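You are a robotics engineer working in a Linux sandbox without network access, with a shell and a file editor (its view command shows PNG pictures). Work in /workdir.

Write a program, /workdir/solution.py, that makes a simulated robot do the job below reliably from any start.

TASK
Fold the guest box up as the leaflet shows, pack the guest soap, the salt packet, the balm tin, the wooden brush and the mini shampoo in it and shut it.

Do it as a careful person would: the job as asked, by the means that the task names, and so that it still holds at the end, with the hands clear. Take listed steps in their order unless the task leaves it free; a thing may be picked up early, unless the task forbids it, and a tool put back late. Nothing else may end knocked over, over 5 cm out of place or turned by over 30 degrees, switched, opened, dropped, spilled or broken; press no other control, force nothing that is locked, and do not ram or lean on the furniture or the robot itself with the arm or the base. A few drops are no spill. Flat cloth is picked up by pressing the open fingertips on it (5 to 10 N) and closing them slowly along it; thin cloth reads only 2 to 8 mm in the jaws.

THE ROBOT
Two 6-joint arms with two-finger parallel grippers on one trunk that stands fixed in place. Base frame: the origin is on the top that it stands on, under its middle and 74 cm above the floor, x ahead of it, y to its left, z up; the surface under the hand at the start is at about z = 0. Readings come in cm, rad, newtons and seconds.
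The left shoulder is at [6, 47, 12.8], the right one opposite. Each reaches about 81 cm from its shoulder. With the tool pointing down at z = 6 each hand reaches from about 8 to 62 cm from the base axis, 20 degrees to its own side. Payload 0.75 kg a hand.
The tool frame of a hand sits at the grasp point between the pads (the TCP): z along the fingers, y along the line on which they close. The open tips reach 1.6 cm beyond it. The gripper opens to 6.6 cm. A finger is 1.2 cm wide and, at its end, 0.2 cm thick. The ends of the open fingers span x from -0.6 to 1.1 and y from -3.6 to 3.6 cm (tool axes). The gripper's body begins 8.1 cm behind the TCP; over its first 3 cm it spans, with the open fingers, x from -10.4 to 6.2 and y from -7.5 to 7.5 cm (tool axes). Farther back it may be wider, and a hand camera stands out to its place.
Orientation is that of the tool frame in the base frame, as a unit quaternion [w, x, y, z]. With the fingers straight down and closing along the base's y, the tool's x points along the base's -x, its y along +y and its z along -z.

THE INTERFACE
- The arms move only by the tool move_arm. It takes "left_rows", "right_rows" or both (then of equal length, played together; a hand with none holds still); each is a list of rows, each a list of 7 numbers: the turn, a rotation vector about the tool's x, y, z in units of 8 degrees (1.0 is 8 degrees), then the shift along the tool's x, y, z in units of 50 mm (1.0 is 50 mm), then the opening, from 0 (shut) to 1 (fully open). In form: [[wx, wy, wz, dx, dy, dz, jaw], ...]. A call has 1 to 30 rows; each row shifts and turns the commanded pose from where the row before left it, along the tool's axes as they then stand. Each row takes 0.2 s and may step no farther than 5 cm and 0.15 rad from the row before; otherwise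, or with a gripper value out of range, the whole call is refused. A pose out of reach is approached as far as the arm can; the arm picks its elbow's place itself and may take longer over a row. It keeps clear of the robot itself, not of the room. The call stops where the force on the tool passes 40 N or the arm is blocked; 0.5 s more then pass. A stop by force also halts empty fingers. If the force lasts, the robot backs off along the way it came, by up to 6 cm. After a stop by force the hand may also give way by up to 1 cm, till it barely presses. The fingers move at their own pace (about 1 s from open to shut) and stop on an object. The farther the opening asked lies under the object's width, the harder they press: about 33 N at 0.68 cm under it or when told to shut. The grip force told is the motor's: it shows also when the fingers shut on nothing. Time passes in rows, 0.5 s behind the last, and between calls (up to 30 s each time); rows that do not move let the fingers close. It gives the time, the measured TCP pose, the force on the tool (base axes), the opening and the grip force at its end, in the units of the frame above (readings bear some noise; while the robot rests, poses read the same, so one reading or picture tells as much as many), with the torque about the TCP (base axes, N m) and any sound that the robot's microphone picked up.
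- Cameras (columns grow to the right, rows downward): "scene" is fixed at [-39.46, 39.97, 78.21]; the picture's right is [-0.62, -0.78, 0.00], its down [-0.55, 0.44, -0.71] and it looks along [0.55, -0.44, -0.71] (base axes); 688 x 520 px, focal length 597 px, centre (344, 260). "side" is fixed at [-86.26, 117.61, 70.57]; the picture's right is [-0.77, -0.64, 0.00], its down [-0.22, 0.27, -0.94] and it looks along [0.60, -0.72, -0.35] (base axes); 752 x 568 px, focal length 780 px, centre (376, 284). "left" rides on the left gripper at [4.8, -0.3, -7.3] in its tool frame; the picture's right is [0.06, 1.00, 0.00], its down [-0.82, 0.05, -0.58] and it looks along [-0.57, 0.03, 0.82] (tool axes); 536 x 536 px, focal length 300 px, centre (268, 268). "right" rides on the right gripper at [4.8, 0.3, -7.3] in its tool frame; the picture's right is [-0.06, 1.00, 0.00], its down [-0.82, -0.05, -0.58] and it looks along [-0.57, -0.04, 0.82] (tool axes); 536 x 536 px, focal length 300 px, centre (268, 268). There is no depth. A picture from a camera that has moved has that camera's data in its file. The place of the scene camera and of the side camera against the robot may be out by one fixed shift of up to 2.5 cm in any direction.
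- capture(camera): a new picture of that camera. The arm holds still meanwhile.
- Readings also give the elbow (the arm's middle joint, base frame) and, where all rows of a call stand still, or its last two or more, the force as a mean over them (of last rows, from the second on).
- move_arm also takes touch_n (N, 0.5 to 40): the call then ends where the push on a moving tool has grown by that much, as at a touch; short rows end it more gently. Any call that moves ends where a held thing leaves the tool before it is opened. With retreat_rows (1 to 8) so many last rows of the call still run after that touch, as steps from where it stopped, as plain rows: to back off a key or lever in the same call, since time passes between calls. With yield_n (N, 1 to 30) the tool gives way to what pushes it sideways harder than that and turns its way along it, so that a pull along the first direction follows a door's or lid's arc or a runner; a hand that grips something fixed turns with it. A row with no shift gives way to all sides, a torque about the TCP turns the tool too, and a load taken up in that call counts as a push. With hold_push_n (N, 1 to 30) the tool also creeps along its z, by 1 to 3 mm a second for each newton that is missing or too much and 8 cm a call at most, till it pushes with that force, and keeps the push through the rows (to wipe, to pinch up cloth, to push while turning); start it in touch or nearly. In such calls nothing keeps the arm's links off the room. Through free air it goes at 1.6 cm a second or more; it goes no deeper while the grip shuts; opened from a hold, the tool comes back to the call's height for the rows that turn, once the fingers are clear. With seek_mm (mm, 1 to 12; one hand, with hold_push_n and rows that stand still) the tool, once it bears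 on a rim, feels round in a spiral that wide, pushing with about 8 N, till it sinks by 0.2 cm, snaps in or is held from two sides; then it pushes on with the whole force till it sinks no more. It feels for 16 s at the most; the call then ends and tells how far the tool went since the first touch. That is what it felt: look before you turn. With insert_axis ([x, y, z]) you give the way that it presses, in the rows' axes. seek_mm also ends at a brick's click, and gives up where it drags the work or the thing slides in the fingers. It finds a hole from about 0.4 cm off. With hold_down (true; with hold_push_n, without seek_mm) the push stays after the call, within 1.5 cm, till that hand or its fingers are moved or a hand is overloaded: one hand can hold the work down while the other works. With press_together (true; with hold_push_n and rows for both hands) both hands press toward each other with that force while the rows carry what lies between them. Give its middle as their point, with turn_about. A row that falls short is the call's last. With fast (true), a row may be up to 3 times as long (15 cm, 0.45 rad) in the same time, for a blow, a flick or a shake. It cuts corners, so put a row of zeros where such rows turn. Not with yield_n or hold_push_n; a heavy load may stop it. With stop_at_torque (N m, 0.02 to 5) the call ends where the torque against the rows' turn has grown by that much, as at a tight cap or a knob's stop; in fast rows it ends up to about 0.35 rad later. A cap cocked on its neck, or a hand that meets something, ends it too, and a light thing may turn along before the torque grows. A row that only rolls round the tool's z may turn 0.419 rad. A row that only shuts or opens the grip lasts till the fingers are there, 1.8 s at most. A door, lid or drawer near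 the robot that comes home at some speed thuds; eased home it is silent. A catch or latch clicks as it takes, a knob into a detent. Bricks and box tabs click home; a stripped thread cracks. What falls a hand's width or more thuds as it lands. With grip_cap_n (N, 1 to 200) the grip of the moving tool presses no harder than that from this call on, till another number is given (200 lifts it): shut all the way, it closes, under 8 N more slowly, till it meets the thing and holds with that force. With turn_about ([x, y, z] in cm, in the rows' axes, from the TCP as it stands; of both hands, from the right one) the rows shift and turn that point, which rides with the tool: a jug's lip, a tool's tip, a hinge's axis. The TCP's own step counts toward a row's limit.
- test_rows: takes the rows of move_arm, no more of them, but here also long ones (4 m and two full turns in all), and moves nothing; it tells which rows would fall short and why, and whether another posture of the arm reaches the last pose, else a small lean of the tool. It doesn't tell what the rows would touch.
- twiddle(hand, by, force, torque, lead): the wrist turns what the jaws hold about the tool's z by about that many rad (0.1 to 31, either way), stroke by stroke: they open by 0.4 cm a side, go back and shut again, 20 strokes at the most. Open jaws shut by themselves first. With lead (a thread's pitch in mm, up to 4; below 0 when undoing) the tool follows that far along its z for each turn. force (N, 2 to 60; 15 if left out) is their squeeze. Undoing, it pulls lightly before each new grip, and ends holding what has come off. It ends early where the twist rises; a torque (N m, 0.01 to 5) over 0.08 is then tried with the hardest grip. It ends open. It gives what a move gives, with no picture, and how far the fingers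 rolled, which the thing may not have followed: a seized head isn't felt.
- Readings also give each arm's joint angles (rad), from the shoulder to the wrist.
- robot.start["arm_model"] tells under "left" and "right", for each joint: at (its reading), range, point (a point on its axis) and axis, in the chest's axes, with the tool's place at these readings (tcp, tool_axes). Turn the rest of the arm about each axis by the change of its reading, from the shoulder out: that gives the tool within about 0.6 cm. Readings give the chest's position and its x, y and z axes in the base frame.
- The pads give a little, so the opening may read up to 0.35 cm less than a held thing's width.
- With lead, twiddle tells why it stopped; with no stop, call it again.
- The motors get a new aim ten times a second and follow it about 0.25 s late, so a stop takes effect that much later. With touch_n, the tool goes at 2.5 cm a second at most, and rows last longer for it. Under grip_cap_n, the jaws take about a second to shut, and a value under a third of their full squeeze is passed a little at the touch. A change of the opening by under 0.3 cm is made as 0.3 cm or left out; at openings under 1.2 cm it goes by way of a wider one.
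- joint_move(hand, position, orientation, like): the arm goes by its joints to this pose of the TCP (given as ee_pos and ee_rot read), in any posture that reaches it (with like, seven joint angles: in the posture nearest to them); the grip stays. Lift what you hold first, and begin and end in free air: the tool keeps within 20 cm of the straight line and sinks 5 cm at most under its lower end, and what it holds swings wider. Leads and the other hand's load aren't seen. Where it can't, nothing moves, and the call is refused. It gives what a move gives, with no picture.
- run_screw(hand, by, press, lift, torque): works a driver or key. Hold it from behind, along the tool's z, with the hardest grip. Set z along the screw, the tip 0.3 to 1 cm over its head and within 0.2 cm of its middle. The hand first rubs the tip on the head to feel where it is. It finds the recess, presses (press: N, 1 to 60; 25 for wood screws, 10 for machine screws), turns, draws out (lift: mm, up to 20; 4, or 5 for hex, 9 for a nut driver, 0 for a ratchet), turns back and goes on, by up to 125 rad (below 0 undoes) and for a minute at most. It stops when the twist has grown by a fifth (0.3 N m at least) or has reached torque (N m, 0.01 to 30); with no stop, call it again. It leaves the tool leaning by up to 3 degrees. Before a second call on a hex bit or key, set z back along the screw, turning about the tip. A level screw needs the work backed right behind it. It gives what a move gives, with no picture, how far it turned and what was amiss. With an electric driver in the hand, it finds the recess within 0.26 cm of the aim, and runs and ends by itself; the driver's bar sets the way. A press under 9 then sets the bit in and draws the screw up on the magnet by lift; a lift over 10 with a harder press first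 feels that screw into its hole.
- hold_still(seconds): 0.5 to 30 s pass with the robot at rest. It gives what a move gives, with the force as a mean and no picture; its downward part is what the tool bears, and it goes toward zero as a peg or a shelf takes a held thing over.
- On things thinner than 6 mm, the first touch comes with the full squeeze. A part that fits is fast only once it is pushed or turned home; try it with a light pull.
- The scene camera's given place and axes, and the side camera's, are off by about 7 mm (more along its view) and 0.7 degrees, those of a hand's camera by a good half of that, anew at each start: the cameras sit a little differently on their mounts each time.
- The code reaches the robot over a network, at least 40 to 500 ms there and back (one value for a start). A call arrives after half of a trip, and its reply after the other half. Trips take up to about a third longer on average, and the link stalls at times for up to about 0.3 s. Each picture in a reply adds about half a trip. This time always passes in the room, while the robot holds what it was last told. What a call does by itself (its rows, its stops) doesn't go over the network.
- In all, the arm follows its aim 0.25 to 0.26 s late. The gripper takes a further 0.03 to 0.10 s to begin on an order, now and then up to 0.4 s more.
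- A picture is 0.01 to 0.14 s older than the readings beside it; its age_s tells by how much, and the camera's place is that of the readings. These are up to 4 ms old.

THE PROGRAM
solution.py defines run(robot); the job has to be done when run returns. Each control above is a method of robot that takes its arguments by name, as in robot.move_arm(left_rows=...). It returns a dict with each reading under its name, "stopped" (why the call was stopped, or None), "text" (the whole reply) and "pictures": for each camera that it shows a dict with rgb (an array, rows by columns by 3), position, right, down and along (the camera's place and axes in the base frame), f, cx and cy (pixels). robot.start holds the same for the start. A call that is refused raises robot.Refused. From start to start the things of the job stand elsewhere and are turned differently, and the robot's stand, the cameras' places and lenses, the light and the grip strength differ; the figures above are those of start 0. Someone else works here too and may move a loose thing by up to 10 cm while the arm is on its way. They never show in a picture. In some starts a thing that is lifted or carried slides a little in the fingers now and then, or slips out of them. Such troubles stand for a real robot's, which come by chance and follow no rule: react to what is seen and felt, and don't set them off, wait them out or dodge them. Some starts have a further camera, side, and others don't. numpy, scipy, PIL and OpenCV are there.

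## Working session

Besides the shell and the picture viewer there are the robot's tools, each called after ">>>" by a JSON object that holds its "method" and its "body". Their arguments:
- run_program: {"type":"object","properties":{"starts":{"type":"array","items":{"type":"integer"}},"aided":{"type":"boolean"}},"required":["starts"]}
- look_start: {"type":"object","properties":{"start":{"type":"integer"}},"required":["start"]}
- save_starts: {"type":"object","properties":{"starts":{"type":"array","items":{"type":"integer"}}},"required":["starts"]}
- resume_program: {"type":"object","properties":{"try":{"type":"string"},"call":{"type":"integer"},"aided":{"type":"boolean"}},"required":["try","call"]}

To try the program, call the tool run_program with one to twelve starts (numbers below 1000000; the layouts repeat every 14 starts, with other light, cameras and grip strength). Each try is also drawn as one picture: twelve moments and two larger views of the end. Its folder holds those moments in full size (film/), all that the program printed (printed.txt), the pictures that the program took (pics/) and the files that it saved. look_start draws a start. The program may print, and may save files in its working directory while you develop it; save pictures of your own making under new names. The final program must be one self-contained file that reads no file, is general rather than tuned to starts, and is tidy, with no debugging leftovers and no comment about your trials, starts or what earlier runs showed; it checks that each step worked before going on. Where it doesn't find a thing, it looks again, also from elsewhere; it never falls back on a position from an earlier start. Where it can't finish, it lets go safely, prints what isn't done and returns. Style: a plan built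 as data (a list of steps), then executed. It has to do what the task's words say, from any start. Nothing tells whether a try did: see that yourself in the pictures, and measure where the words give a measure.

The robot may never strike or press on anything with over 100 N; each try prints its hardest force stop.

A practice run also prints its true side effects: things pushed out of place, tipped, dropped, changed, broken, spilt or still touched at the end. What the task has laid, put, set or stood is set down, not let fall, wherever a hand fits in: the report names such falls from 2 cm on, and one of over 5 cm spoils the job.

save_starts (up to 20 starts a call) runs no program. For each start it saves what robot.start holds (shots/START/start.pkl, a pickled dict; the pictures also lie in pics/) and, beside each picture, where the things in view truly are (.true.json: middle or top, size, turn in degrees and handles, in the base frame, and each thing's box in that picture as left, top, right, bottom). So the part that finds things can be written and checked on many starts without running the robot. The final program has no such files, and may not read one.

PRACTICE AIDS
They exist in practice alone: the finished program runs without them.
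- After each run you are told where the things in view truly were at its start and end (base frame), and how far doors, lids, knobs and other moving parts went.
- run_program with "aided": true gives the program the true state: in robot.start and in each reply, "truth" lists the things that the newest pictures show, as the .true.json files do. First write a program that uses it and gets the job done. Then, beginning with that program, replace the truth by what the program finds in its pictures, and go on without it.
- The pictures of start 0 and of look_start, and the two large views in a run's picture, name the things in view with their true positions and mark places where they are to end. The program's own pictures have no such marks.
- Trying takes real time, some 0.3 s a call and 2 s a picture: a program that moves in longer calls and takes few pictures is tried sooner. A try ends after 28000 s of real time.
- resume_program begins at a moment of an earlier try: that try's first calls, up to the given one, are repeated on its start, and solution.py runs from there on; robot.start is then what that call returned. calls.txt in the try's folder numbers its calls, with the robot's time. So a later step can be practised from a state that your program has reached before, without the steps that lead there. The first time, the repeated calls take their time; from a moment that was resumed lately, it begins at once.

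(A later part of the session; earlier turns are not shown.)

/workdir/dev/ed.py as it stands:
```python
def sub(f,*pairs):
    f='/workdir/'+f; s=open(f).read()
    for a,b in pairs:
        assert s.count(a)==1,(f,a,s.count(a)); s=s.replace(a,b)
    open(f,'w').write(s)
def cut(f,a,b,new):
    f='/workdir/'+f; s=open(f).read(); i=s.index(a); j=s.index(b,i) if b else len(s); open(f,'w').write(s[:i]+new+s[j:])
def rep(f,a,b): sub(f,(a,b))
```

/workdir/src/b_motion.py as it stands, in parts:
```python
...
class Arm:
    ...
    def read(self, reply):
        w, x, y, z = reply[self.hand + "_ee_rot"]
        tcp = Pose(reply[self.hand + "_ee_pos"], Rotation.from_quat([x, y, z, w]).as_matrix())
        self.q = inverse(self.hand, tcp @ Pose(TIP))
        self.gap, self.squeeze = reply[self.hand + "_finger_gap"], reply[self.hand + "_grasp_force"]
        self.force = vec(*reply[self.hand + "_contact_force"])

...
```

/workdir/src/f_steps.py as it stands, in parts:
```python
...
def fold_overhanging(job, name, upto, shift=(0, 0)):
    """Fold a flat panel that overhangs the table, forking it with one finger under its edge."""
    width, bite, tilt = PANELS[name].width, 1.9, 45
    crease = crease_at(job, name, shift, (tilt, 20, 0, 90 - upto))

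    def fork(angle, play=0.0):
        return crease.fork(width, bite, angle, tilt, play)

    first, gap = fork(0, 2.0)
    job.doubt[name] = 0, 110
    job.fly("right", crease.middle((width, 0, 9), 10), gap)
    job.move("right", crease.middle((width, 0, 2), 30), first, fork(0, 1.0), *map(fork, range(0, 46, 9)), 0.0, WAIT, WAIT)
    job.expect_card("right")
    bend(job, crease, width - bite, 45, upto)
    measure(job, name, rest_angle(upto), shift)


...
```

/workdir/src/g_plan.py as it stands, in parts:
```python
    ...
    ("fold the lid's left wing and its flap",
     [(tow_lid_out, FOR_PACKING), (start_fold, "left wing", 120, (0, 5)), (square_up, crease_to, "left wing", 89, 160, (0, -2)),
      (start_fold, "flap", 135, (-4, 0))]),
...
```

```bash
cd /workdir && python3 - <<'E'
exec(open('dev/ed.py').read())
rep('src/g_plan.py','(start_fold, "left wing", 120, (0, 5)), (square_up','(start_fold, "left wing", 120, (0, 5.7)), (square_up')
rep('src/f_steps.py','PANELS[name].width, 1.9, 45\n','PANELS[name].width, 1.9, 45 - 1.5 * job.attempt\n')
E
cat src/d_vision.py src/d_vision2.py
```

```text
# ---------------------------------------------------------------- pictures

def ramp(values, low, high):
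    return np.clip((values - low) / (high - low), 0, 1)


def sample(image, pixels):
    return map_coordinates(image, [pixels[..., 1] - 0.5, pixels[..., 0] - 0.5], order=1, mode="nearest")


class View:
    """A picture, with its camera's pose as far as that is known."""

    def __init__(self, name, picture, arm=None):
        self.name, self.rgb = name, np.asarray(picture["rgb"])
        self.f, self.centre = picture["f"], vec(picture["cx"], picture["cy"])
        given = np.column_stack([picture["right"], picture["down"], picture["along"]])
        self.camera = Pose(picture["position"], Rotation.from_matrix(given).as_matrix())
        if arm is not None:
            self.q, self.camera = arm.q, arm.model.camera(arm.q)
        self.smooth = cv2.GaussianBlur(self.rgb, (0, 0), 0.7).astype(np.float32)
        red, blue = self.smooth[..., 0], self.smooth[..., 2]
        self.blueness = (blue - red) / (blue + red + 25)
        self.lit = ramp(self.smooth.max(2), 70, 100)        # the robot is dark, and may hide anything
        self.card = ramp(self.blueness, 0.17, 0.27) - ramp(self.blueness, 0.17, 0.07) * self.lit

    def pixels(self, points, camera=None):
        camera = camera or self.camera
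        local = (points - camera.p) @ camera.R
        return local[..., :2] / np.maximum(local[..., 2:], 0.5) * self.f + self.centre

    def shows(self, pixels, margin=3):
        size = vec(*self.rgb.shape[1::-1])
        return np.all((pixels > margin) & (pixels < size - margin), axis=-1)

    def silhouette(self, patches):
        mask = np.zeros(self.rgb.shape[:2], np.uint8)
        pixels = ((self.pixels(np.vstack([corners for corners, _ in patches])) - 0.5) * 16).astype(np.int32)
        for corners, colour in patches:
            cv2.fillConvexPoly(mask, pixels[:len(corners)], colour, shift=4)
            pixels = pixels[len(corners):]
        return mask

    def support(self, patches, evidence):
        """The sum of the evidence (1 for, -1 against) over the pixels that the patches cover."""
        mask = self.silhouette(patches)
        return cv2.mean(evidence, mask)[0] * cv2.countNonZero(mask)


def climb(score, guess, spread, rounds=18):
    """Find where the score is highest, by a cloud of trials that moves and shrinks toward its best."""
    random = np.random.default_rng(0)
    mean, covariance = vec(*guess), np.diag(np.square(spread))
    for _ in range(rounds):
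        trials = random.multivariate_normal(mean, covariance, 16 + 6 * len(mean))
        best = trials[np.argsort([-score(trial) for trial in trials])[:len(trials) // 4]]
        covariance = 0.5 * covariance + 0.5 * (best - mean).T @ (best - mean) / len(best)
        mean = best.mean(0)
    return mean


def box_support(views, box):
    return sum(view.support(box.patches(view.camera.p), view.card) for view in views)


def fit_box(views, box, ranges=None, spread=1.5, rounds=18):
    """Fit the box's place to the views, and those of its angles for which a range is given."""
    ranges = ranges or {}
    low, high = np.reshape(list(ranges.values()), (-1, 2)).T

    def state(x):
        return Box(x[:3], box.angles | dict(zip(ranges, np.clip(x[3:], low, high) if len(x) > 3 else ())))

    def score(x):
        return box_support(views, state(x))

    place = climb(score, box.place, vec(1, 1, 3) * spread, rounds)
    if not ranges:
        return state(place)
    grid = np.linspace(low, high, min(60, int(200 ** (1 / len(ranges))))).T
    guess = max((np.r_[spot, angles] for spot in (box.place, place) for angles in product(*grid)), key=score)
    return state(climb(score, guess, [0.25, 0.25, 0.7] + [2.5] * len(ranges), 14))


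def find_blank(view):
    """The flat blank's place, from no knowledge but that it lies on the table within the arms' reach."""
    trials = [Box((x, y, yaw)) for x in range(-5, 50, 5) for y in range(-50, 51, 5) for yaw in range(-180, 180, 20)]
    trials.sort(key=lambda trial: -box_support([view], trial))
    return max((fit_box([view], trial, spread=2.5) for trial in trials[:6]), key=lambda box: box_support([view], box))


TABLE = np.array([(-9.5, -64, 0), (59, -64, 0), (59, 60, 0), (-9.5, 60, 0)])
TABLE_DEPTH = 71
LEAFLET_FACE = np.array([(0, -21, 0), (0, 21, 0), (13.5, 21, 26.5), (13.5, -21, 26.5)])


def find_rear_edge(view):
    """The x of the table's rear edge: where, seen from behind, the wood gives way to the floor."""
    xs = np.arange(-20, -5, 0.1)
    pixels = view.pixels(np.array([[(x, y, -3) for y in range(-36, 16)] for x in xs]))
    blueness = sample(view.blueness, pixels)
    steps = (blueness[:-8] - blueness[8:]) * (blueness[:-8] < 0.05) * view.shows(pixels[:-8])
    return xs[4 + steps.sum(1).argmax()]


def paper(view):
    wood = ramp(view.blueness, -0.15, -0.25)
    return (1 - wood) * ramp(view.smooth.min(2), 110, 150) * view.silhouette([(TABLE, 1)]) - wood * view.lit


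def find_leaflet(views):
    """The pose of the leaflet, a tent of white paper, from where its front hides the wood."""
    evidence = {view: paper(view) for view in views}

    def score(x):
        return sum(view.support([(on_table(*x) @ LEAFLET_FACE, 1)], evidence[view]) for view in views)

    guess = max(product(range(15, 50, 3), range(-40, 41, 4), range(-45, 46, 9)), key=score)
    return on_table(*climb(score, guess, (2, 2, 5)))


def wall_shape(x):
    """One vast sphere for the wall behind the table."""
    return vec(x + 1e4, 0, 0, 1e4)


def leaflet_shape(pose):
    """Spheres on the leaflet's two slopes."""
    section = np.vstack([np.linspace((0, 0, 0), (13.5, 0, 26.5), 11), np.linspace((14, 0, 24), (19.3, 0, 0), 7)])
    points = np.vstack([section + y * Y for y in np.linspace(-21, 21, 15)])
    return np.c_[pose @ points, np.ones(len(points))]


# ---------------------------------------------------------------- calibration on the flat blank

OUTLINE = np.array([
    (0, -20.25), (3.6, -20.25), (3.7, -20.56), (6.9, -20.56), (7.0, -20.25), (9.08, -20.25), (9.37, -15.13),
    (9.37, -14.46), (9.9, -14.83), (13.73, -14.83), (14.76, -12.8), (14.76, -8.83), (14.95, -8.83),
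    (14.95, 8.83), (14.76, 8.83), (14.76, 12.8), (13.73, 14.83), (9.9, 14.83), (9.2, 14.99), (10.42, 15.36),
    (11.81, 16.71), (12.86, 18.32), (13.68, 19.97), (13.68, 29.22), (9.24, 31.03), (9.24, 31.77),
    (8.68, 31.8), (7.53, 36.2), (0, 36.2)])


def outline_samples(spacing=0.5):
    """Points on the flat blank's outline and their outward normals."""
    points, normals = [], []
    for a, b in zip(OUTLINE, OUTLINE[1:]):
        length = np.linalg.norm(b - a)
        count = int(length / spacing) if length > 0.9 else 0
        for k in range(count):
            points.append([*(a + (b - a) * (k + 0.5) / count), CARD])
            normals.append([(b - a)[1] / length, (a - b)[0] / length, 0])
    mirror = vec(-1, 1, 1)
    return np.r_[points, points * mirror], np.r_[normals, normals * mirror]


EDGE, EDGE_NORMALS = outline_samples()


def card_edges(view, pixels, normals, span):
    """Near each pixel, along its normal, the place where the card ends, and whether there is one."""
    steps = np.arange(-span, span + 0.1, 0.5)
    profile = sample(view.blueness, pixels[:, None] + normals[:, None] * steps[:, None])
    drop = profile[:, :-2] - profile[:, 2:]
    peak = drop.max(1)
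    near = abs(np.arange(drop.shape[1]) - drop.argmax(1)[:, None]) < 4
    weight = np.clip(drop - peak[:, None] / 2, 0, None) * near
    edges = pixels + normals * (weight @ steps[1:-1] / (weight.sum(1) + 1e-9) + 0.8)[:, None]
    found = (view.shows(pixels, span) & (peak > 0.08) & (sample(view.card, edges - 3.5 * normals) > 0.5)
             & (sample(view.card, edges + 4 * normals) < -0.8))
    return edges, found


def match_blank(view, blank):
    """Match the flat blank's outline in a view. Gives the outline's points, their pixels and normals."""
    camera = fit_box([view], blank, spread=2.5).pose.inverse() @ view.camera

    def moved(x):
        return Pose(camera.p + x[:3], from_rotvec(x[3:] / 30) @ camera.R)

    x = np.zeros(6)
    for span in (10, 6, 4, 3):
        points = EDGE.copy()
        points[((moved(x).p - EDGE) * EDGE_NORMALS).sum(1) > 0, 2] = 0.18
        pixels = view.pixels(points, moved(x))
        along = view.pixels(points + 0.05 * np.cross(EDGE_NORMALS, Z), moved(x)) - pixels
        normals = np.c_[along[:, 1], -along[:, 0]] / (np.linalg.norm(along, axis=1)[:, None] + 1e-9)
        edges, found = card_edges(view, pixels, normals, span)
        if found.sum() < 50:
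            return None
        points, edges, normals = points[found], edges[found], normals[found]
        fit = least_squares(lambda x: np.r_[((view.pixels(points, moved(x)) - edges) * normals).sum(1), 0.25 * x],
                            x, loss="soft_l1", f_scale=0.7)
        x = fit.x
    good = abs(fit.fun[:-6]) < 1.0
    return (points[good], edges[good], normals[good]) if good.mean() > 0.7 else None


def outline_misfit(view, camera, match):
    points, edges, normals = match
    return ((view.pixels(points, camera) - edges) * normals).sum(1) / 2


FINGER_CORNERS = np.array([(0.5, -3.34, 0), (0.5, 3.34, 0)])


def fingertip_pixels(views):
    """Where the open fingers' near corners lie in a hand camera's pictures."""
    bright = np.max([view.rgb.max(2) for view in views], axis=0).astype(np.float32)
    bright = cv2.resize(cv2.GaussianBlur(bright, (0, 0), 0.6), None, fx=3, fy=3, interpolation=cv2.INTER_CUBIC)
    rows, columns = np.nonzero(cv2.morphologyEx((bright < 100).astype(np.uint8), cv2.MORPH_OPEN, np.ones((3, 3))))
    dark = (np.c_[columns, rows] + 0.5) / 3
    corners = []
    for side, expected in zip((1, -1), views[0].pixels(FINGER_CORNERS, MOUNT[views[0].name])):
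        near = dark[np.linalg.norm(dark - expected, axis=1) < 85]
        if len(near) == 0:
            raise Failure("the fingertips do not show in the hand's pictures")
        corners.append(near[np.argmax(near @ vec(0.55 * side, -0.83))] + vec(0.4 * side, -0.6))
    return np.array(corners)


def fit_calibration(surveys, models):
    """Fit the arms' errors and the blank's places to surveys: pairs of a place and a list of (view, match)."""
    own = {hand: [view for _, seen in surveys for view, _ in seen if view.name == hand] for hand in HANDS}
    tips = {hand: fingertip_pixels(views) for hand, views in own.items() if views}
    count = 3 * len(surveys)

    def unpack(x):
        errors = x[count:].reshape(-1, 18) * ERROR_SPREAD
        return x[:count].reshape(-1, 3), {hand: Calibration(hand, e) for hand, e in zip(tips, errors)}

    def misfit(x):
        places, fitted = unpack(x)
        outlines = [outline_misfit(view, on_table(*place).inverse() @ fitted[view.name].camera(view.q), match)
                    for place, (_, seen) in zip(places, surveys) for view, match in seen]
        fingers = [(own[hand][0].pixels(FINGER_CORNERS, fitted[hand].mount) - tips[hand]).ravel() for hand in tips]
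        return np.concatenate([x[count:], *outlines, *fingers])

    start = np.concatenate([place for place, _ in surveys] + [models[hand].values / ERROR_SPREAD for hand in tips])
    return unpack(least_squares(misfit, start, loss="soft_l1", f_scale=2, max_nfev=25).x)


def fit_camera(view, blank, match):
    """A fixed camera's pose from its picture of the flat blank."""
    def moved(x):
        return Pose(view.camera.p + 1.5 * x[:3], from_rotvec(np.radians(0.7) * x[3:]) @ view.camera.R)

    def misfit(x):
        return np.r_[x, outline_misfit(view, blank.pose.inverse() @ moved(x), match)]

    return moved(least_squares(misfit, np.zeros(6), loss="soft_l1", f_scale=2).x)


def looking(hand, place, target, top):
    """The fingertip pose at which the hand's camera, at a place, sees a target between the fingertips."""
    along = unit(vec(*target) - place)
    right = unit(np.cross(along, top))
    camera = Pose(place, np.column_stack([right, np.cross(along, right), along]) @ turn(X, -12))
    return camera @ MOUNT[hand].inverse()


# ---------------------------------------------------------------- the things to pack

CELL = 0.1
TABLE_GRID = np.dstack(np.mgrid[-17:66:CELL, -72:68:CELL])


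class TopView:
    """A view redrawn as a map of the plane in which the things' tops lie."""

    def __init__(self, view, height=2.1):
        pixels = view.pixels(np.dstack([TABLE_GRID, np.full(TABLE_GRID.shape[:2], height)]))
        colour = cv2.remap(view.smooth, (pixels - 0.5).astype(np.float32), None, cv2.INTER_LINEAR)
        red, self.light, blue = cv2.split(np.log(colour + 12))
        self.red, self.blue = red - self.light, blue - self.light
        robot = cv2.erode((np.maximum(red, blue) < 4.3).astype(np.uint8), np.ones((9, 9)))
        self.shown = 1 - cv2.dilate(robot, np.ones((15, 15)))


# Each of these gives two maps: the first is high just inside a thing's outline, the second low just outside it.

def patch(mask):
    return [cv2.morphologyEx(mask, cv2.MORPH_CLOSE, np.ones((11, 11)))] * 2


def purple(top):
    return patch(ramp(top.blue, 0.1, 0.3) * ramp(top.red, 0, 0.2))


def green(top):
    return patch(ramp(top.red, -0.05, -0.2) * ramp(top.blue, 0, -0.15))


def yellow(top):
    return patch(ramp(top.red + top.blue, -0.45, -0.7) * ramp(top.red, -0.05, 0.05))


def white_in_pink(top):
    bluish = ramp(top.blue, -0.35, -0.2) * ramp(top.blue, 0.35, 0.2)
    white = bluish * ramp(abs(top.red), 0.3, 0.2) * ramp(top.light, 4.6, 4.9)
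    return white, 1 - cv2.dilate(bluish * ramp(top.red, 0.14, 0.26), np.ones((5, 5)))


def pale_wood(top):
    """The brush has the table's colour, but is lighter than the shade around it."""
    wood = (top.blue < -0.15) & (top.red > 0) & (top.red + top.blue > -0.6)
    return wood * top.light / 0.35, top.light / 0.35


class Thing:
    """A thing to pack: its top's size, how that shows, and how far inside and outside the outline to look."""

    def __init__(self, name, length, width, look, inside=-0.3, outside=1.4):
        self.name, self.width, self.look = name, width, look
        self.round, self.wide = length == width, width > 4
        if self.round:
            normals = np.array([(cos(angle), sin(angle)) for angle in range(0, 360, 15)])
            points = normals * width / 2
        else:
            normals = np.repeat([(1, 0), (0, 1), (-1, 0), (0, -1)], 6, axis=0)
            along = normals[:, ::-1] * np.tile(np.linspace(-0.75, 0.75, 6), 4)[:, None]
            points = (normals + along) * (length / 2, width / 2)
        self.inside, self.outside = points + inside * normals, points + outside * normals

    def match(self, maps, cells, yaw):
        """For each cell of the maps, how well (up to 1) all four sides of the outline show around it."""
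        inside, outside = (cells[:, None] + np.round(points @ turn(Z, -yaw)[:2, :2] / CELL).astype(int)
                           @ (TABLE_GRID.shape[1], 1) for points in (self.inside, self.outside))
        weights = [shown.take(inside) for _, _, shown in maps]
        contrast = sum(np.clip(high.take(inside) - low.take(outside), -1, 1) * weight
                       for (high, low, _), weight in zip(maps, weights))
        sides = (contrast / (0.1 + sum(weights))).reshape(-1, 4, 6).mean(2)
        return (sides.mean(1) + sides.min(1)) / 2

    def find(self, tops, around=(0, 0), reach=99, apart_from=()):
        """The place (x, y, yaw) within reach of a point that looks most like the thing, and how much it does."""
        maps = [(*self.look(top), top.shown) for top in tops]
        yaws = np.arange(0, 180, 6)
        for stride, tie in ((3, 0), (1, 0.04)):
            grid = TABLE_GRID[::stride, ::stride]
            near = np.all((abs(grid - around) < reach) & (grid > TABLE[0, :2]) & (grid < TABLE[2, :2]), axis=2)
            for spot in apart_from:
                near &= np.linalg.norm(grid - spot, axis=2) > 5
            cells = stride * np.argwhere(near) @ (TABLE_GRID.shape[1], 1)
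            scores = np.array([self.match(maps, cells, yaw) for yaw in yaws])
            turns, places = np.argwhere(scores >= scores.max() - tie)[:None if tie else 1].T
            around, yaw = TABLE_GRID.reshape(-1, 2)[cells[places]].mean(0), yaws[turns].mean()
            reach, yaws = 1, yaw + np.arange(-15, 16)
        return vec(*around, yaw), scores.max()


SOAP = Thing("guest soap", 7.5, 5.0, purple)
SALT = Thing("salt packet", 6.0, 4.2, green)
TIN = Thing("balm tin", 5.0, 5.0, white_in_pink, -1.0, -0.2)
BRUSH = Thing("wooden brush", 8.2, 3.0, pale_wood, -0.3, 0.2)
SHAMPOO = Thing("mini shampoo", 6.8, 3.4, yellow)
```

```bash
cd /workdir && rm -rf old/src7 && cp -r src old/src7 && python3 - <<'E'
s=open('src/a_kin.py').read()
if not s.startswith('"""'):
    open('src/a_kin.py','w').write('"""Fold the guest box from its flat blank, pack five things in it and shut it."""\n\n'+s)
E
cat src/*.py > solution.py && python3 -m py_compile solution.py && python3 -m pyflakes solution.py 2>&1 | head; awk 'length>130' solution.py | wc -l; grep -n "print(" solution.py
```

```text
python3.13: No module named pyflakes
1
1650:            print(f"{name}: {problem}")
1658:            print("Not done:", "; ".join(name for name, _ in PLAN[index:]))
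```

>>> {"method": "run_program", "body": {"starts": [68,69,70,71,72,73,74,75,76,77,78,79], "aided": false}}

```text
start 68: the program ran to its end; ended at 1471 s after 552 calls; force stops 5, the hardest at 46 N; side effects: none; picture: runs/127_start68/film.png
truly, at the start (base frame, cm): guest box middle [4.4, -18.3, 0.2], turned 7.0 degrees; guest soap middle [16.9, -59.0, 1.1], turned 53.0 degrees; guest box inside top [4.4, -18.1, 0.3], turned 7.0 degrees; salt packet middle [52.0, 22.9, 1.1], turned -16.0 degrees; balm tin middle [31.6, -42.5, 1.0], turned -71.0 degrees; wooden brush middle [8.0, 21.6, 1.1], turned -8.0 degrees; mini shampoo middle [20.2, 26.7, 1.1], turned -1.0 degrees; pocket tissue pack middle [49.0, 37.0, 5.3], turned -98.0 degrees; guest box right front ear middle [18.0, -28.4, 0.2], turned to -0.0 degrees (shut 90.0, open 0.0); guest box inner wall middle [6.6, -35.9, 0.2], turned to -0.0 degrees (shut 90.0, open 0.0); guest box wall top middle [6.2, -33.0, 0.2], turned to -0.0 degrees (shut 90.0, open 0.0); bath salts jar middle [50.0, -54.0, 5.5], turned -90.0 degrees; guest box front wall middle [5.8, -30.0, 0.2], turned to -0.0 degrees (shut 90.0, open 0.0); guest box right side middle [16.6, -16.8, 0.2], turned to 0.0 degrees (shut 90.0, open 0.0); guest box leaflet middle [43.2, -8.6, 13.3], turned -90.0 degrees; bubble bath bottle middle [51.0, -64.0, 11.5], turned -104.0 degrees
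truly, at the end (base frame, cm): guest box middle [30.8, -15.6, 0.2], turned 89.0 degrees; guest soap middle [32.5, -19.6, 1.4], turned 87.0 degrees; guest box inside top [30.6, -15.6, 0.3], turned 89.0 degrees; salt packet middle [33.7, -12.0, 1.4], turned -87.0 degrees; balm tin middle [25.5, -21.1, 1.3], turned -13.0 degrees; wooden brush middle [24.1, -14.4, 1.4], turned 80.0 degrees; mini shampoo middle [28.1, -13.9, 1.4], turned -94.0 degrees; guest box lid flap middle [21.9, -15.4, 21.6], turned to 79.3 degrees (shut 90.0, open 0.0); guest box lid middle [18.9, -15.4, 12.8], turned to 45.6 degrees (shut 90.0, open 0.0); guest box left lid wing middle [20.9, -24.6, 13.0], turned to 89.2 degrees (shut 90.0, open 0.0); guest box right lid wing middle [21.2, -6.2, 13.0], turned to 89.5 degrees (shut 90.0, open 0.0); guest box back wall middle [19.9, -15.4, 2.2], turned to 49.5 degrees (shut 90.0, open 0.0); guest box left back ear middle [21.8, -22.1, 2.7], turned to 90.0 degrees (shut 90.0, open 0.0); guest box right back ear middle [22.1, -8.8, 2.7], turned to 89.3 degrees (shut 90.0, open 0.0); guest box left side middle [30.6, -25.2, 2.8], turned to 91.2 degrees (shut 90.0, open 0.0); guest box right side middle [31.0, -6.0, 2.8], turned to 91.4 degrees (shut 90.0, open 0.0)
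truly, parts that move: guest box right front ear turns from 90 (shut) to 0 (open) degrees: -0 at the start, -34.4 to 150.7 on the way, 89.6 at the end; guest box inner wall turns from 90 (shut) to 0 (open) degrees: -0 at the start, -0 to 111.5 on the way, 97.9 at the end; guest box wall top turns from 90 (shut) to 0 (open) degrees: -0 at the start, -0 to 97.6 on the way, 81.3 at the end; guest box front wall turns from 90 (shut) to 0 (open) degrees: -0 at the start, -0 to 90.8 on the way, 89.5 at the end; guest box right side turns from 90 (shut) to 0 (open) degrees: 0 at the start, 0 to 150.2 on the way, 91.4 at the end; guest box left front ear turns from 90 (shut) to 0 (open) degrees: -0 at the start, -24 to 150.2 on the way, 89.6 at the end; guest box back wall turns from 90 (shut) to 0 (open) degrees: -0 at the start, -2.8 to 90.5 on the way, 49.5 at the end; guest box left side turns from 90 (shut) to 0 (open) degrees: 0 at the start, 0 to 146.7 on the way, 91.2 at the end
shut the lid: the right arm was stopped
shut the lid: the right arm was stopped
shut the lid: the right arm was stopped
shut the lid: the right arm was stopped
shut the lid: the right arm was stopped
shut the lid: the left hand has no free way to [ 39.9 -12.5  10.2]
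shut the lid: the left hand has no free way to [ 40.  -12.6  10.2]
Not done: shut the lid; press the front wall home and draw back

start 69: the program ran to its end; ended at 1096 s after 402 calls; force stops 0; side effects: none; picture: runs/127_start69/film.png
truly, at the start (base frame, cm): guest box middle [11.5, -15.9, 0.2], turned -5.0 degrees; guest soap middle [26.2, -47.3, 1.1], turned 149.0 degrees; guest box inside top [11.5, -15.8, 0.3], turned -5.0 degrees; salt packet middle [38.6, 24.6, 1.1], turned -53.0 degrees; balm tin middle [35.8, -53.8, 1.0], turned 41.0 degrees; wooden brush middle [6.3, 22.9, 1.1], turned 28.0 degrees; mini shampoo middle [20.1, 26.9, 1.1], turned 29.0 degrees; guest box right lid wing middle [25.0, 6.4, 0.2], turned to 0.0 degrees (shut 90.0, open 0.0); guest box right back ear middle [24.9, -5.4, 0.2], turned to 0.0 degrees (shut 90.0, open 0.0); guest box leaflet middle [40.8, -14.0, 13.3], turned -88.0 degrees; guest box lid middle [13.7, 7.1, 0.2], turned to 0.0 degrees (shut 90.0, open 0.0); guest box back wall middle [12.6, -4.2, 0.2], turned to -0.0 degrees (shut 90.0, open 0.0); guest box right side middle [23.7, -17.1, 0.2], turned to 0.0 degrees (shut 90.0, open 0.0); guest box lid flap middle [14.7, 17.9, 0.2], turned to 0.0 degrees (shut 90.0, open 0.0); guest box right front ear middle [22.6, -28.8, 0.2], turned to -0.0 degrees (shut 90.0, open 0.0); guest box left lid wing middle [2.5, 8.5, 0.2], turned to 0.0 degrees (shut 90.0, open 0.0)
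truly, at the end (base frame, cm): guest box middle [15.6, -18.2, 0.2], turned 89.0 degrees; guest soap middle [19.1, -22.6, 1.4], turned -91.0 degrees; guest box inside top [15.5, -18.2, 0.3], turned 89.0 degrees; salt packet middle [19.5, -14.3, 1.4], turned -90.0 degrees; balm tin middle [12.5, -24.1, 1.3], turned 151.0 degrees; wooden brush middle [9.4, -17.0, 1.4], turned 92.0 degrees; mini shampoo middle [14.1, -16.5, 1.4], turned -90.0 degrees; guest box left lid wing middle [15.1, -27.3, 3.4], turned to 93.3 degrees (shut 90.0, open 0.0); guest box lid middle [14.9, -18.2, 5.4], turned to 92.5 degrees (shut 90.0, open 0.0); guest box left side middle [15.5, -27.9, 2.8], turned to 89.4 degrees (shut 90.0, open 0.0); guest box wall top middle [24.5, -18.3, 5.5], turned to 85.2 degrees (shut 90.0, open 0.0); guest box left front ear middle [24.4, -25.1, 2.8], turned to 89.6 degrees (shut 90.0, open 0.0); guest box lid flap middle [23.7, -18.3, 3.2], turned to 87.3 degrees (shut 90.0, open 0.0); guest box inner wall middle [24.1, -18.3, 2.9], turned to 94.0 degrees (shut 90.0, open 0.0); guest box front wall middle [24.8, -18.3, 2.8], turned to 89.5 degrees (shut 90.0, open 0.0); guest box back wall middle [6.4, -18.1, 2.8], turned to 87.6 degrees (shut 90.0, open 0.0)
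truly, parts that move: guest box right lid wing turns from 90 (shut) to 0 (open) degrees: 0 at the start, 0 to 155.3 on the way, 90.3 at the end; guest box right back ear turns from 90 (shut) to 0 (open) degrees: 0 at the start, -36.1 to 151.9 on the way, 89.5 at the end; guest box lid turns from 90 (shut) to 0 (open) degrees: 0 at the start, -2.2 to 92.5 on the way, 92.5 at the end; guest box back wall turns from 90 (shut) to 0 (open) degrees: -0 at the start, -1.4 to 90.5 on the way, 87.6 at the end; guest box right side turns from 90 (shut) to 0 (open) degrees: 0 at the start, 0 to 150.4 on the way, 89.5 at the end; guest box lid flap turns from 90 (shut) to 0 (open) degrees: 0 at the start, -0.1 to 133.7 on the way, 87.3 at the end; guest box right front ear turns from 90 (shut) to 0 (open) degrees: -0 at the start, -35.7 to 151.2 on the way, 89.6 at the end; guest box left lid wing turns from 90 (shut) to 0 (open) degrees: 0 at the start, 0 to 161.8 on the way, 93.3 at the end

start 70: the program ran to its end; ended at 1306 s after 410 calls; force stops 0; side effects: none; picture: runs/127_start70/film.png
truly, at the start (base frame, cm): guest box middle [6.9, -17.6, 0.2], turned -6.0 degrees; guest soap middle [36.8, -44.6, 1.1], turned 117.0 degrees; guest box inside top [6.9, -17.5, 0.3], turned -6.0 degrees; salt packet middle [38.5, 27.5, 1.1], turned -124.0 degrees; balm tin middle [25.7, -32.9, 1.0], turned 54.0 degrees; wooden brush middle [4.0, 30.7, 1.1], turned 99.0 degrees; mini shampoo middle [23.2, 28.4, 1.1], turned -113.0 degrees; guest box leaflet middle [38.9, -0.6, 13.3], turned -77.0 degrees; guest box right lid wing middle [20.5, 4.6, 0.2], turned to 0.0 degrees (shut 90.0, open 0.0); guest box right back ear middle [20.3, -7.2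, 0.2], turned to 0.0 degrees (shut 90.0, open 0.0); guest box right front ear middle [18.0, -30.5, 0.2], turned to -0.0 degrees (shut 90.0, open 0.0); guest box lid flap middle [10.3, 16.2, 0.2], turned to 0.0 degrees (shut 90.0, open 0.0); guest box lid middle [9.2, 5.4, 0.2], turned to 0.0 degrees (shut 90.0, open 0.0); guest box right side middle [19.2, -18.9, 0.2], turned to 0.0 degrees (shut 90.0, open 0.0); bath salts jar middle [55.0, -54.0, 5.5], turned -90.0 degrees; guest box back wall middle [8.1, -5.9, 0.2], turned to -0.0 degrees (shut 90.0, open 0.0)
truly, at the end (base frame, cm): guest box middle [15.3, -18.4, 0.2], turned 89.0 degrees; guest soap middle [18.4, -22.4, 1.4], turned -90.0 degrees; guest box inside top [15.1, -18.4, 0.3], turned 89.0 degrees; balm tin middle [12.1, -23.8, 1.3], turned 132.0 degrees; wooden brush middle [9.3, -17.4, 1.4], turned -89.0 degrees; mini shampoo middle [14.0, -17.2, 1.4], turned -89.0 degrees; guest box left lid wing middle [14.8, -27.6, 3.4], turned to 91.3 degrees (shut 90.0, open 0.0); guest box lid middle [14.6, -18.4, 5.5], turned to 92.3 degrees (shut 90.0, open 0.0); guest box left side middle [15.2, -28.1, 2.8], turned to 89.4 degrees (shut 90.0, open 0.0); guest box wall top middle [24.2, -18.6, 5.5], turned to 90.7 degrees (shut 90.0, open 0.0); guest box left front ear middle [24.1, -25.3, 2.8], turned to 89.6 degrees (shut 90.0, open 0.0); guest box left back ear middle [6.4, -25.0, 2.8], turned to 89.5 degrees (shut 90.0, open 0.0); guest box lid flap middle [23.3, -18.5, 3.3], turned to 87.4 degrees (shut 90.0, open 0.0); guest box inner wall middle [23.8, -18.5, 2.8], turned to 88.5 degrees (shut 90.0, open 0.0); guest box front wall middle [24.5, -18.6, 2.8], turned to 89.5 degrees (shut 90.0,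 open 0.0); guest box back wall middle [6.0, -18.3, 2.8], turned to 87.6 degrees (shut 90.0, open 0.0)
truly, parts that move: guest box right lid wing turns from 90 (shut) to 0 (open) degrees: 0 at the start, 0 to 160.6 on the way, 94.2 at the end; guest box right back ear turns from 90 (shut) to 0 (open) degrees: 0 at the start, -36 to 154 on the way, 89.6 at the end; guest box right front ear turns from 90 (shut) to 0 (open) degrees: -0 at the start, -35.6 to 150.6 on the way, 89.6 at the end; guest box lid flap turns from 90 (shut) to 0 (open) degrees: 0 at the start, 0 to 135.7 on the way, 87.4 at the end; guest box lid turns from 90 (shut) to 0 (open) degrees: 0 at the start, -3.6 to 92.4 on the way, 92.3 at the end; guest box right side turns from 90 (shut) to 0 (open) degrees: 0 at the start, 0 to 150.4 on the way, 90.2 at the end; guest box back wall turns from 90 (shut) to 0 (open) degrees: -0 at the start, -2.2 to 90.5 on the way, 87.6 at the end; guest box front wall turns from 90 (shut) to 0 (open) degrees: -0 at the start, -0 to 90.7 on the way, 89.5 at the end

start 71: the program ran to its end; ended at 1173 s after 401 calls; force stops 0; side effects: none; picture: runs/127_start71/film.png
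truly, at the start (base frame, cm): guest box middle [18.8, -30.7, 0.2], turned 170.0 degrees; guest soap middle [33.1, -52.5, 1.1], turned 125.0 degrees; guest box inside top [18.8, -30.9, 0.3], turned 170.0 degrees; salt packet middle [14.8, 25.1, 1.1], turned 39.0 degrees; balm tin middle [47.2, -42.7, 1.0], turned 15.0 degrees; wooden brush middle [24.2, 2.1, 1.1], turned -104.0 degrees; mini shampoo middle [20.7, 12.3, 1.1], turned -44.0 degrees; pocket tissue pack middle [54.0, 37.0, 5.3], turned -98.0 degrees; guest box left back ear middle [28.9, -44.4, 0.2], turned to 0.0 degrees (shut 90.0, open 0.0); guest box left side middle [30.9, -32.8, 0.2], turned to 0.0 degrees (shut 90.0, open 0.0); guest box back wall middle [16.8, -42.3, 0.2], turned to -0.0 degrees (shut 90.0, open 0.0); guest box left lid wing middle [25.9, -55.7, 0.2], turned to 0.0 degrees (shut 90.0, open 0.0); guest box lid middle [14.8, -53.5, 0.2], turned to 0.0 degrees (shut 90.0, open 0.0); guest box left front ear middle [32.9, -21.2, 0.2], turned to -0.0 degrees (shut 90.0, open 0.0); guest box front wall middle [20.8, -19.0, 0.2], turned to -0.0 degrees (shut 90.0, open 0.0); guest box right side middle [6.7, -28.6, 0.2], turned to 0.0 degrees (shut 90.0, open 0.0)
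truly, at the end (base frame, cm): guest box middle [14.5, -18.2, 0.2], turned 88.0 degrees; guest soap middle [17.3, -22.3, 1.4], turned -92.0 degrees; guest box inside top [14.3, -18.2, 0.3], turned 88.0 degrees; salt packet middle [18.4, -14.4, 1.4], turned 89.0 degrees; balm tin middle [10.9, -24.2, 1.3], turned -117.0 degrees; wooden brush middle [8.4, -17.2, 1.4], turned -90.0 degrees; mini shampoo middle [13.1, -16.3, 1.4], turned -91.0 degrees; guest box left lid wing middle [13.8, -27.3, 3.2], turned to 93.0 degrees (shut 90.0, open 0.0); guest box wall top middle [23.3, -18.5, 5.5], turned to 90.3 degrees (shut 90.0, open 0.0); guest box lid middle [13.8, -18.2, 5.2], turned to 93.7 degrees (shut 90.0, open 0.0); guest box left side middle [14.2, -27.9, 2.8], turned to 89.5 degrees (shut 90.0, open 0.0); guest box left front ear middle [23.1, -25.2, 2.8], turned to 89.6 degrees (shut 90.0, open 0.0); guest box left back ear middle [5.4, -24.7, 2.8], turned to 89.5 degrees (shut 90.0, open 0.0); guest box lid flap middle [22.5, -18.4, 2.8], turned to 86.1 degrees (shut 90.0, open 0.0); guest box inner wall middle [22.9, -18.5, 2.8], turned to 89.0 degrees (shut 90.0, open 0.0); guest box front wall middle [23.7, -18.5, 2.8], turned to 89.5 degrees (shut 90.0, open 0.0)
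truly, parts that move: guest box left back ear turns from 90 (shut) to 0 (open) degrees: 0 at the start, -32.4 to 152.7 on the way, 89.5 at the end; guest box left side turns from 90 (shut) to 0 (open) degrees: 0 at the start, 0 to 149.5 on the way, 89.5 at the end; guest box back wall turns from 90 (shut) to 0 (open) degrees: -0 at the start, -2.5 to 90.5 on the way, 87.7 at the end; guest box left lid wing turns from 90 (shut) to 0 (open) degrees: 0 at the start, 0 to 161 on the way, 93 at the end; guest box lid turns from 90 (shut) to 0 (open) degrees: 0 at the start, -2.7 to 93.8 on the way, 93.7 at the end; guest box left front ear turns from 90 (shut) to 0 (open) degrees: -0 at the start, -32 to 149.6 on the way, 89.6 at the end; guest box front wall turns from 90 (shut) to 0 (open) degrees: -0 at the start, -0 to 90.5 on the way, 89.5 at the end; guest box right side turns from 90 (shut) to 0 (open) degrees: 0 at the start, 0 to 148.4 on the way, 89.5 at the end

start 72: the program ran to its end; ended at 1485 s after 635 calls; force stops 1, the hardest at 46 N; side effects: none; picture: runs/127_start72/film.png
truly, at the start (base frame, cm): guest box middle [10.4, -22.3, 0.2], turned 37.0 degrees; guest soap middle [36.4, -51.0, 1.1], turned 17.0 degrees; guest box inside top [10.3, -22.1, 0.3], turned 37.0 degrees; salt packet middle [29.4, 37.9, 1.1], turned -19.0 degrees; balm tin middle [21.6, -50.4, 1.0], turned 171.0 degrees; wooden brush middle [8.1, 33.4, 1.1], turned -156.0 degrees; mini shampoo middle [7.3, 18.3, 1.1], turned -63.0 degrees; pocket tissue pack middle [54.0, 37.0, 5.3], turned -98.0 degrees; guest box inner wall middle [21.1, -36.5, 0.2], turned to -0.0 degrees (shut 90.0, open 0.0); guest box wall top middle [19.3, -34.1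, 0.2], turned to -0.0 degrees (shut 90.0, open 0.0); guest box right front ear middle [27.3, -24.3, 0.2], turned to -0.0 degrees (shut 90.0, open 0.0); bath salts jar middle [55.0, -54.0, 5.5], turned -90.0 degrees; guest box front wall middle [17.5, -31.7, 0.2], turned to -0.0 degrees (shut 90.0, open 0.0); bubble bath bottle middle [56.0, -64.0, 11.5], turned -104.0 degrees; guest box left front ear middle [7.6, -39.1, 0.2], turned to -0.0 degrees (shut 90.0, open 0.0); guest box right side middle [20.2, -14.9, 0.2], turned to 0.0 degrees (shut 90.0, open 0.0)
truly, at the end (base frame, cm): guest box middle [12.5, -14.7, 0.2], turned 90.0 degrees; guest soap middle [15.7, -18.8, 1.4], turned 91.0 degrees; guest box inside top [12.4, -14.7, 0.3], turned 90.0 degrees; salt packet middle [16.3, -10.4, 1.4], turned -90.0 degrees; balm tin middle [9.4, -20.5, 1.3], turned -65.0 degrees; wooden brush middle [7.6, 34.1, 1.1], turned -156.0 degrees; mini shampoo middle [12.3, 21.6, 1.1], turned -55.0 degrees; guest box left side middle [12.6, -24.4, 2.8], turned to 89.0 degrees (shut 90.0, open 0.0); guest box right side middle [12.5, -5.0, 2.8], turned to 89.1 degrees (shut 90.0, open 0.0); guest box wall top middle [21.4, -14.7, 5.5], turned to 85.2 degrees (shut 90.0, open 0.0); guest box inner wall middle [21.0, -14.7, 2.9], turned to 94.0 degrees (shut 90.0, open 0.0); guest box right back ear middle [3.7, -8.1, 2.9], turned to 89.9 degrees (shut 90.0, open 0.0); guest box left back ear middle [3.8, -21.6, 2.9], turned to 90.7 degrees (shut 90.0, open 0.0); guest box front wall middle [21.7, -14.7, 2.8], turned to 89.5 degrees (shut 90.0, open 0.0); guest box right lid wing middle [-11.0, -5.8, 2.2], turned to 92.5 degrees (shut 90.0, open 0.0); guest box right front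 ear middle [21.3, -7.9, 2.9], turned to 89.6 degrees (shut 90.0, open 0.0)
truly, parts that move: guest box inner wall turns from 90 (shut) to 0 (open) degrees: -0 at the start, -0 to 109.7 on the way, 94 at the end; guest box wall top turns from 90 (shut) to 0 (open) degrees: -0 at the start, -0 to 97.3 on the way, 85.2 at the end; guest box right front ear turns from 90 (shut) to 0 (open) degrees: -0 at the start, -35.7 to 150.4 on the way, 89.6 at the end; guest box front wall turns from 90 (shut) to 0 (open) degrees: -0 at the start, -0 to 90.6 on the way, 89.5 at the end; guest box left front ear turns from 90 (shut) to 0 (open) degrees: -0 at the start, -26.6 to 150 on the way, 89.6 at the end; guest box right side turns from 90 (shut) to 0 (open) degrees: 0 at the start, 0 to 150.5 on the way, 89.1 at the end; guest box left side turns from 90 (shut) to 0 (open) degrees: 0 at the start, 0 to 147.5 on the way, 89 at the end; guest box back wall turns from 90 (shut) to 0 (open) degrees: -0 at the start, -1.9 to 0.4 on the way, 0 at the end
roll the front wall over the ears and lock it: the right arm was stopped
pack the wooden brush: the left hand cannot reach [ 3.5 31.2  2.1]
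pack the wooden brush: the left hand cannot reach [ 0.8 30.1  2.1]
pack the wooden brush: the left hand cannot reach [ 0.8 30.1  2.1]
pack the wooden brush: the left hand cannot reach [ 0.9 30.1  2.1]
pack the wooden brush: the left hand cannot reach [-2.1 29.2  2.2]
pack the wooden brush: the left hand cannot reach [-2.3 29.3  2.2]
pack the wooden brush: the left hand cannot reach [-2.3 29.4  2.2]
Not done: pack the wooden brush; pack the mini shampoo; tow the box to where the lid can swing; shut the lid; press the front wall home and draw back

start 73: the program ran to its end; ended at 1364 s after 426 calls; force stops 0; side effects: none; picture: runs/127_start73/film.png
truly, at the start (base frame, cm): guest box middle [13.0, -17.2, 0.2], turned 10.0 degrees; guest soap middle [29.5, -39.2, 1.1], turned -18.0 degrees; guest box inside top [13.0, -17.0, 0.3], turned 10.0 degrees; salt packet middle [21.0, 25.8, 1.1], turned -44.0 degrees; balm tin middle [28.0, -47.7, 1.0], turned -97.0 degrees; wooden brush middle [9.6, 29.0, 1.1], turned -165.0 degrees; mini shampoo middle [20.7, 35.8, 1.1], turned -94.0 degrees; guest box leaflet middle [42.9, -9.6, 13.3], turned -96.0 degrees; guest box right lid wing middle [20.0, 7.9, 0.2], turned to 0.0 degrees (shut 90.0, open 0.0); guest box right back ear middle [23.1, -3.4, 0.2], turned to 0.0 degrees (shut 90.0, open 0.0); guest box right side middle [25.1, -15.0, 0.2], turned to 0.0 degrees (shut 90.0, open 0.0); guest box right front ear middle [27.2, -26.6, 0.2], turned to -0.0 degrees (shut 90.0, open 0.0); guest box lid middle [8.9, 5.6, 0.2], turned to 0.0 degrees (shut 90.0, open 0.0); guest box back wall middle [10.9, -5.5, 0.2], turned to -0.0 degrees (shut 90.0, open 0.0); guest box lid flap middle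 [7.0, 16.3, 0.2], turned to 0.0 degrees (shut 90.0, open 0.0); guest box inner wall middle [16.1, -34.6, 0.2], turned to -0.0 degrees (shut 90.0, open 0.0)
truly, at the end (base frame, cm): guest box middle [16.0, -18.0, 0.2], turned 90.0 degrees; guest soap middle [19.2, -22.1, 1.4], turned 90.0 degrees; guest box inside top [15.8, -18.0, 0.3], turned 90.0 degrees; salt packet middle [19.8, -14.0, 1.4], turned -89.0 degrees; balm tin middle [12.9, -23.7, 1.3], turned -7.0 degrees; wooden brush middle [9.8, -17.4, 1.4], turned 94.0 degrees; mini shampoo middle [14.3, -14.7, 1.4], turned 91.0 degrees; guest box left lid wing middle [15.7, -27.0, 3.5], turned to 95.0 degrees (shut 90.0, open 0.0); guest box left side middle [16.0, -27.6, 2.8], turned to 89.4 degrees (shut 90.0, open 0.0); guest box lid middle [15.3, -18.0, 5.5], turned to 91.9 degrees (shut 90.0, open 0.0); guest box wall top middle [24.9, -18.0, 5.5], turned to 89.4 degrees (shut 90.0, open 0.0); guest box left front ear middle [24.8, -24.7, 2.8], turned to 89.6 degrees (shut 90.0, open 0.0); guest box left back ear middle [7.2, -24.7, 2.8], turned to 89.5 degrees (shut 90.0, open 0.0); guest box lid flap middle [24.0, -18.0, 3.4], turned to 87.8 degrees (shut 90.0, open 0.0); guest box inner wall middle [24.5, -18.0, 2.9], turned to 89.8 degrees (shut 90.0, open 0.0); guest box front wall middle [25.2, -18.0, 2.8], turned to 89.5 degrees (shut 90.0, open 0.0)
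truly, parts that move: guest box right lid wing turns from 90 (shut) to 0 (open) degrees: 0 at the start, 0 to 161.7 on the way, 93.2 at the end; guest box right back ear turns from 90 (shut) to 0 (open) degrees: 0 at the start, -39.5 to 153.7 on the way, 89.8 at the end; guest box right side turns from 90 (shut) to 0 (open) degrees: 0 at the start, 0 to 151.4 on the way, 89.8 at the end; guest box right front ear turns from 90 (shut) to 0 (open) degrees: -0 at the start, -39.2 to 151 on the way, 89.6 at the end; guest box lid turns from 90 (shut) to 0 (open) degrees: 0 at the start, -3.6 to 92 on the way, 91.9 at the end; guest box back wall turns from 90 (shut) to 0 (open) degrees: -0 at the start, -2.1 to 90.5 on the way, 90.3 at the end; guest box lid flap turns from 90 (shut) to 0 (open) degrees: 0 at the start, 0 to 133.7 on the way, 87.8 at the end; guest box inner wall turns from 90 (shut) to 0 (open) degrees: -0 at the start, -0 to 109.4 on the way, 89.8 at the end

start 74: the program ran to its end; ended at 1600 s after 525 calls; force stops 8, the hardest at 48 N; side effects: guest box flap is still touched; picture: runs/127_start74/film.png
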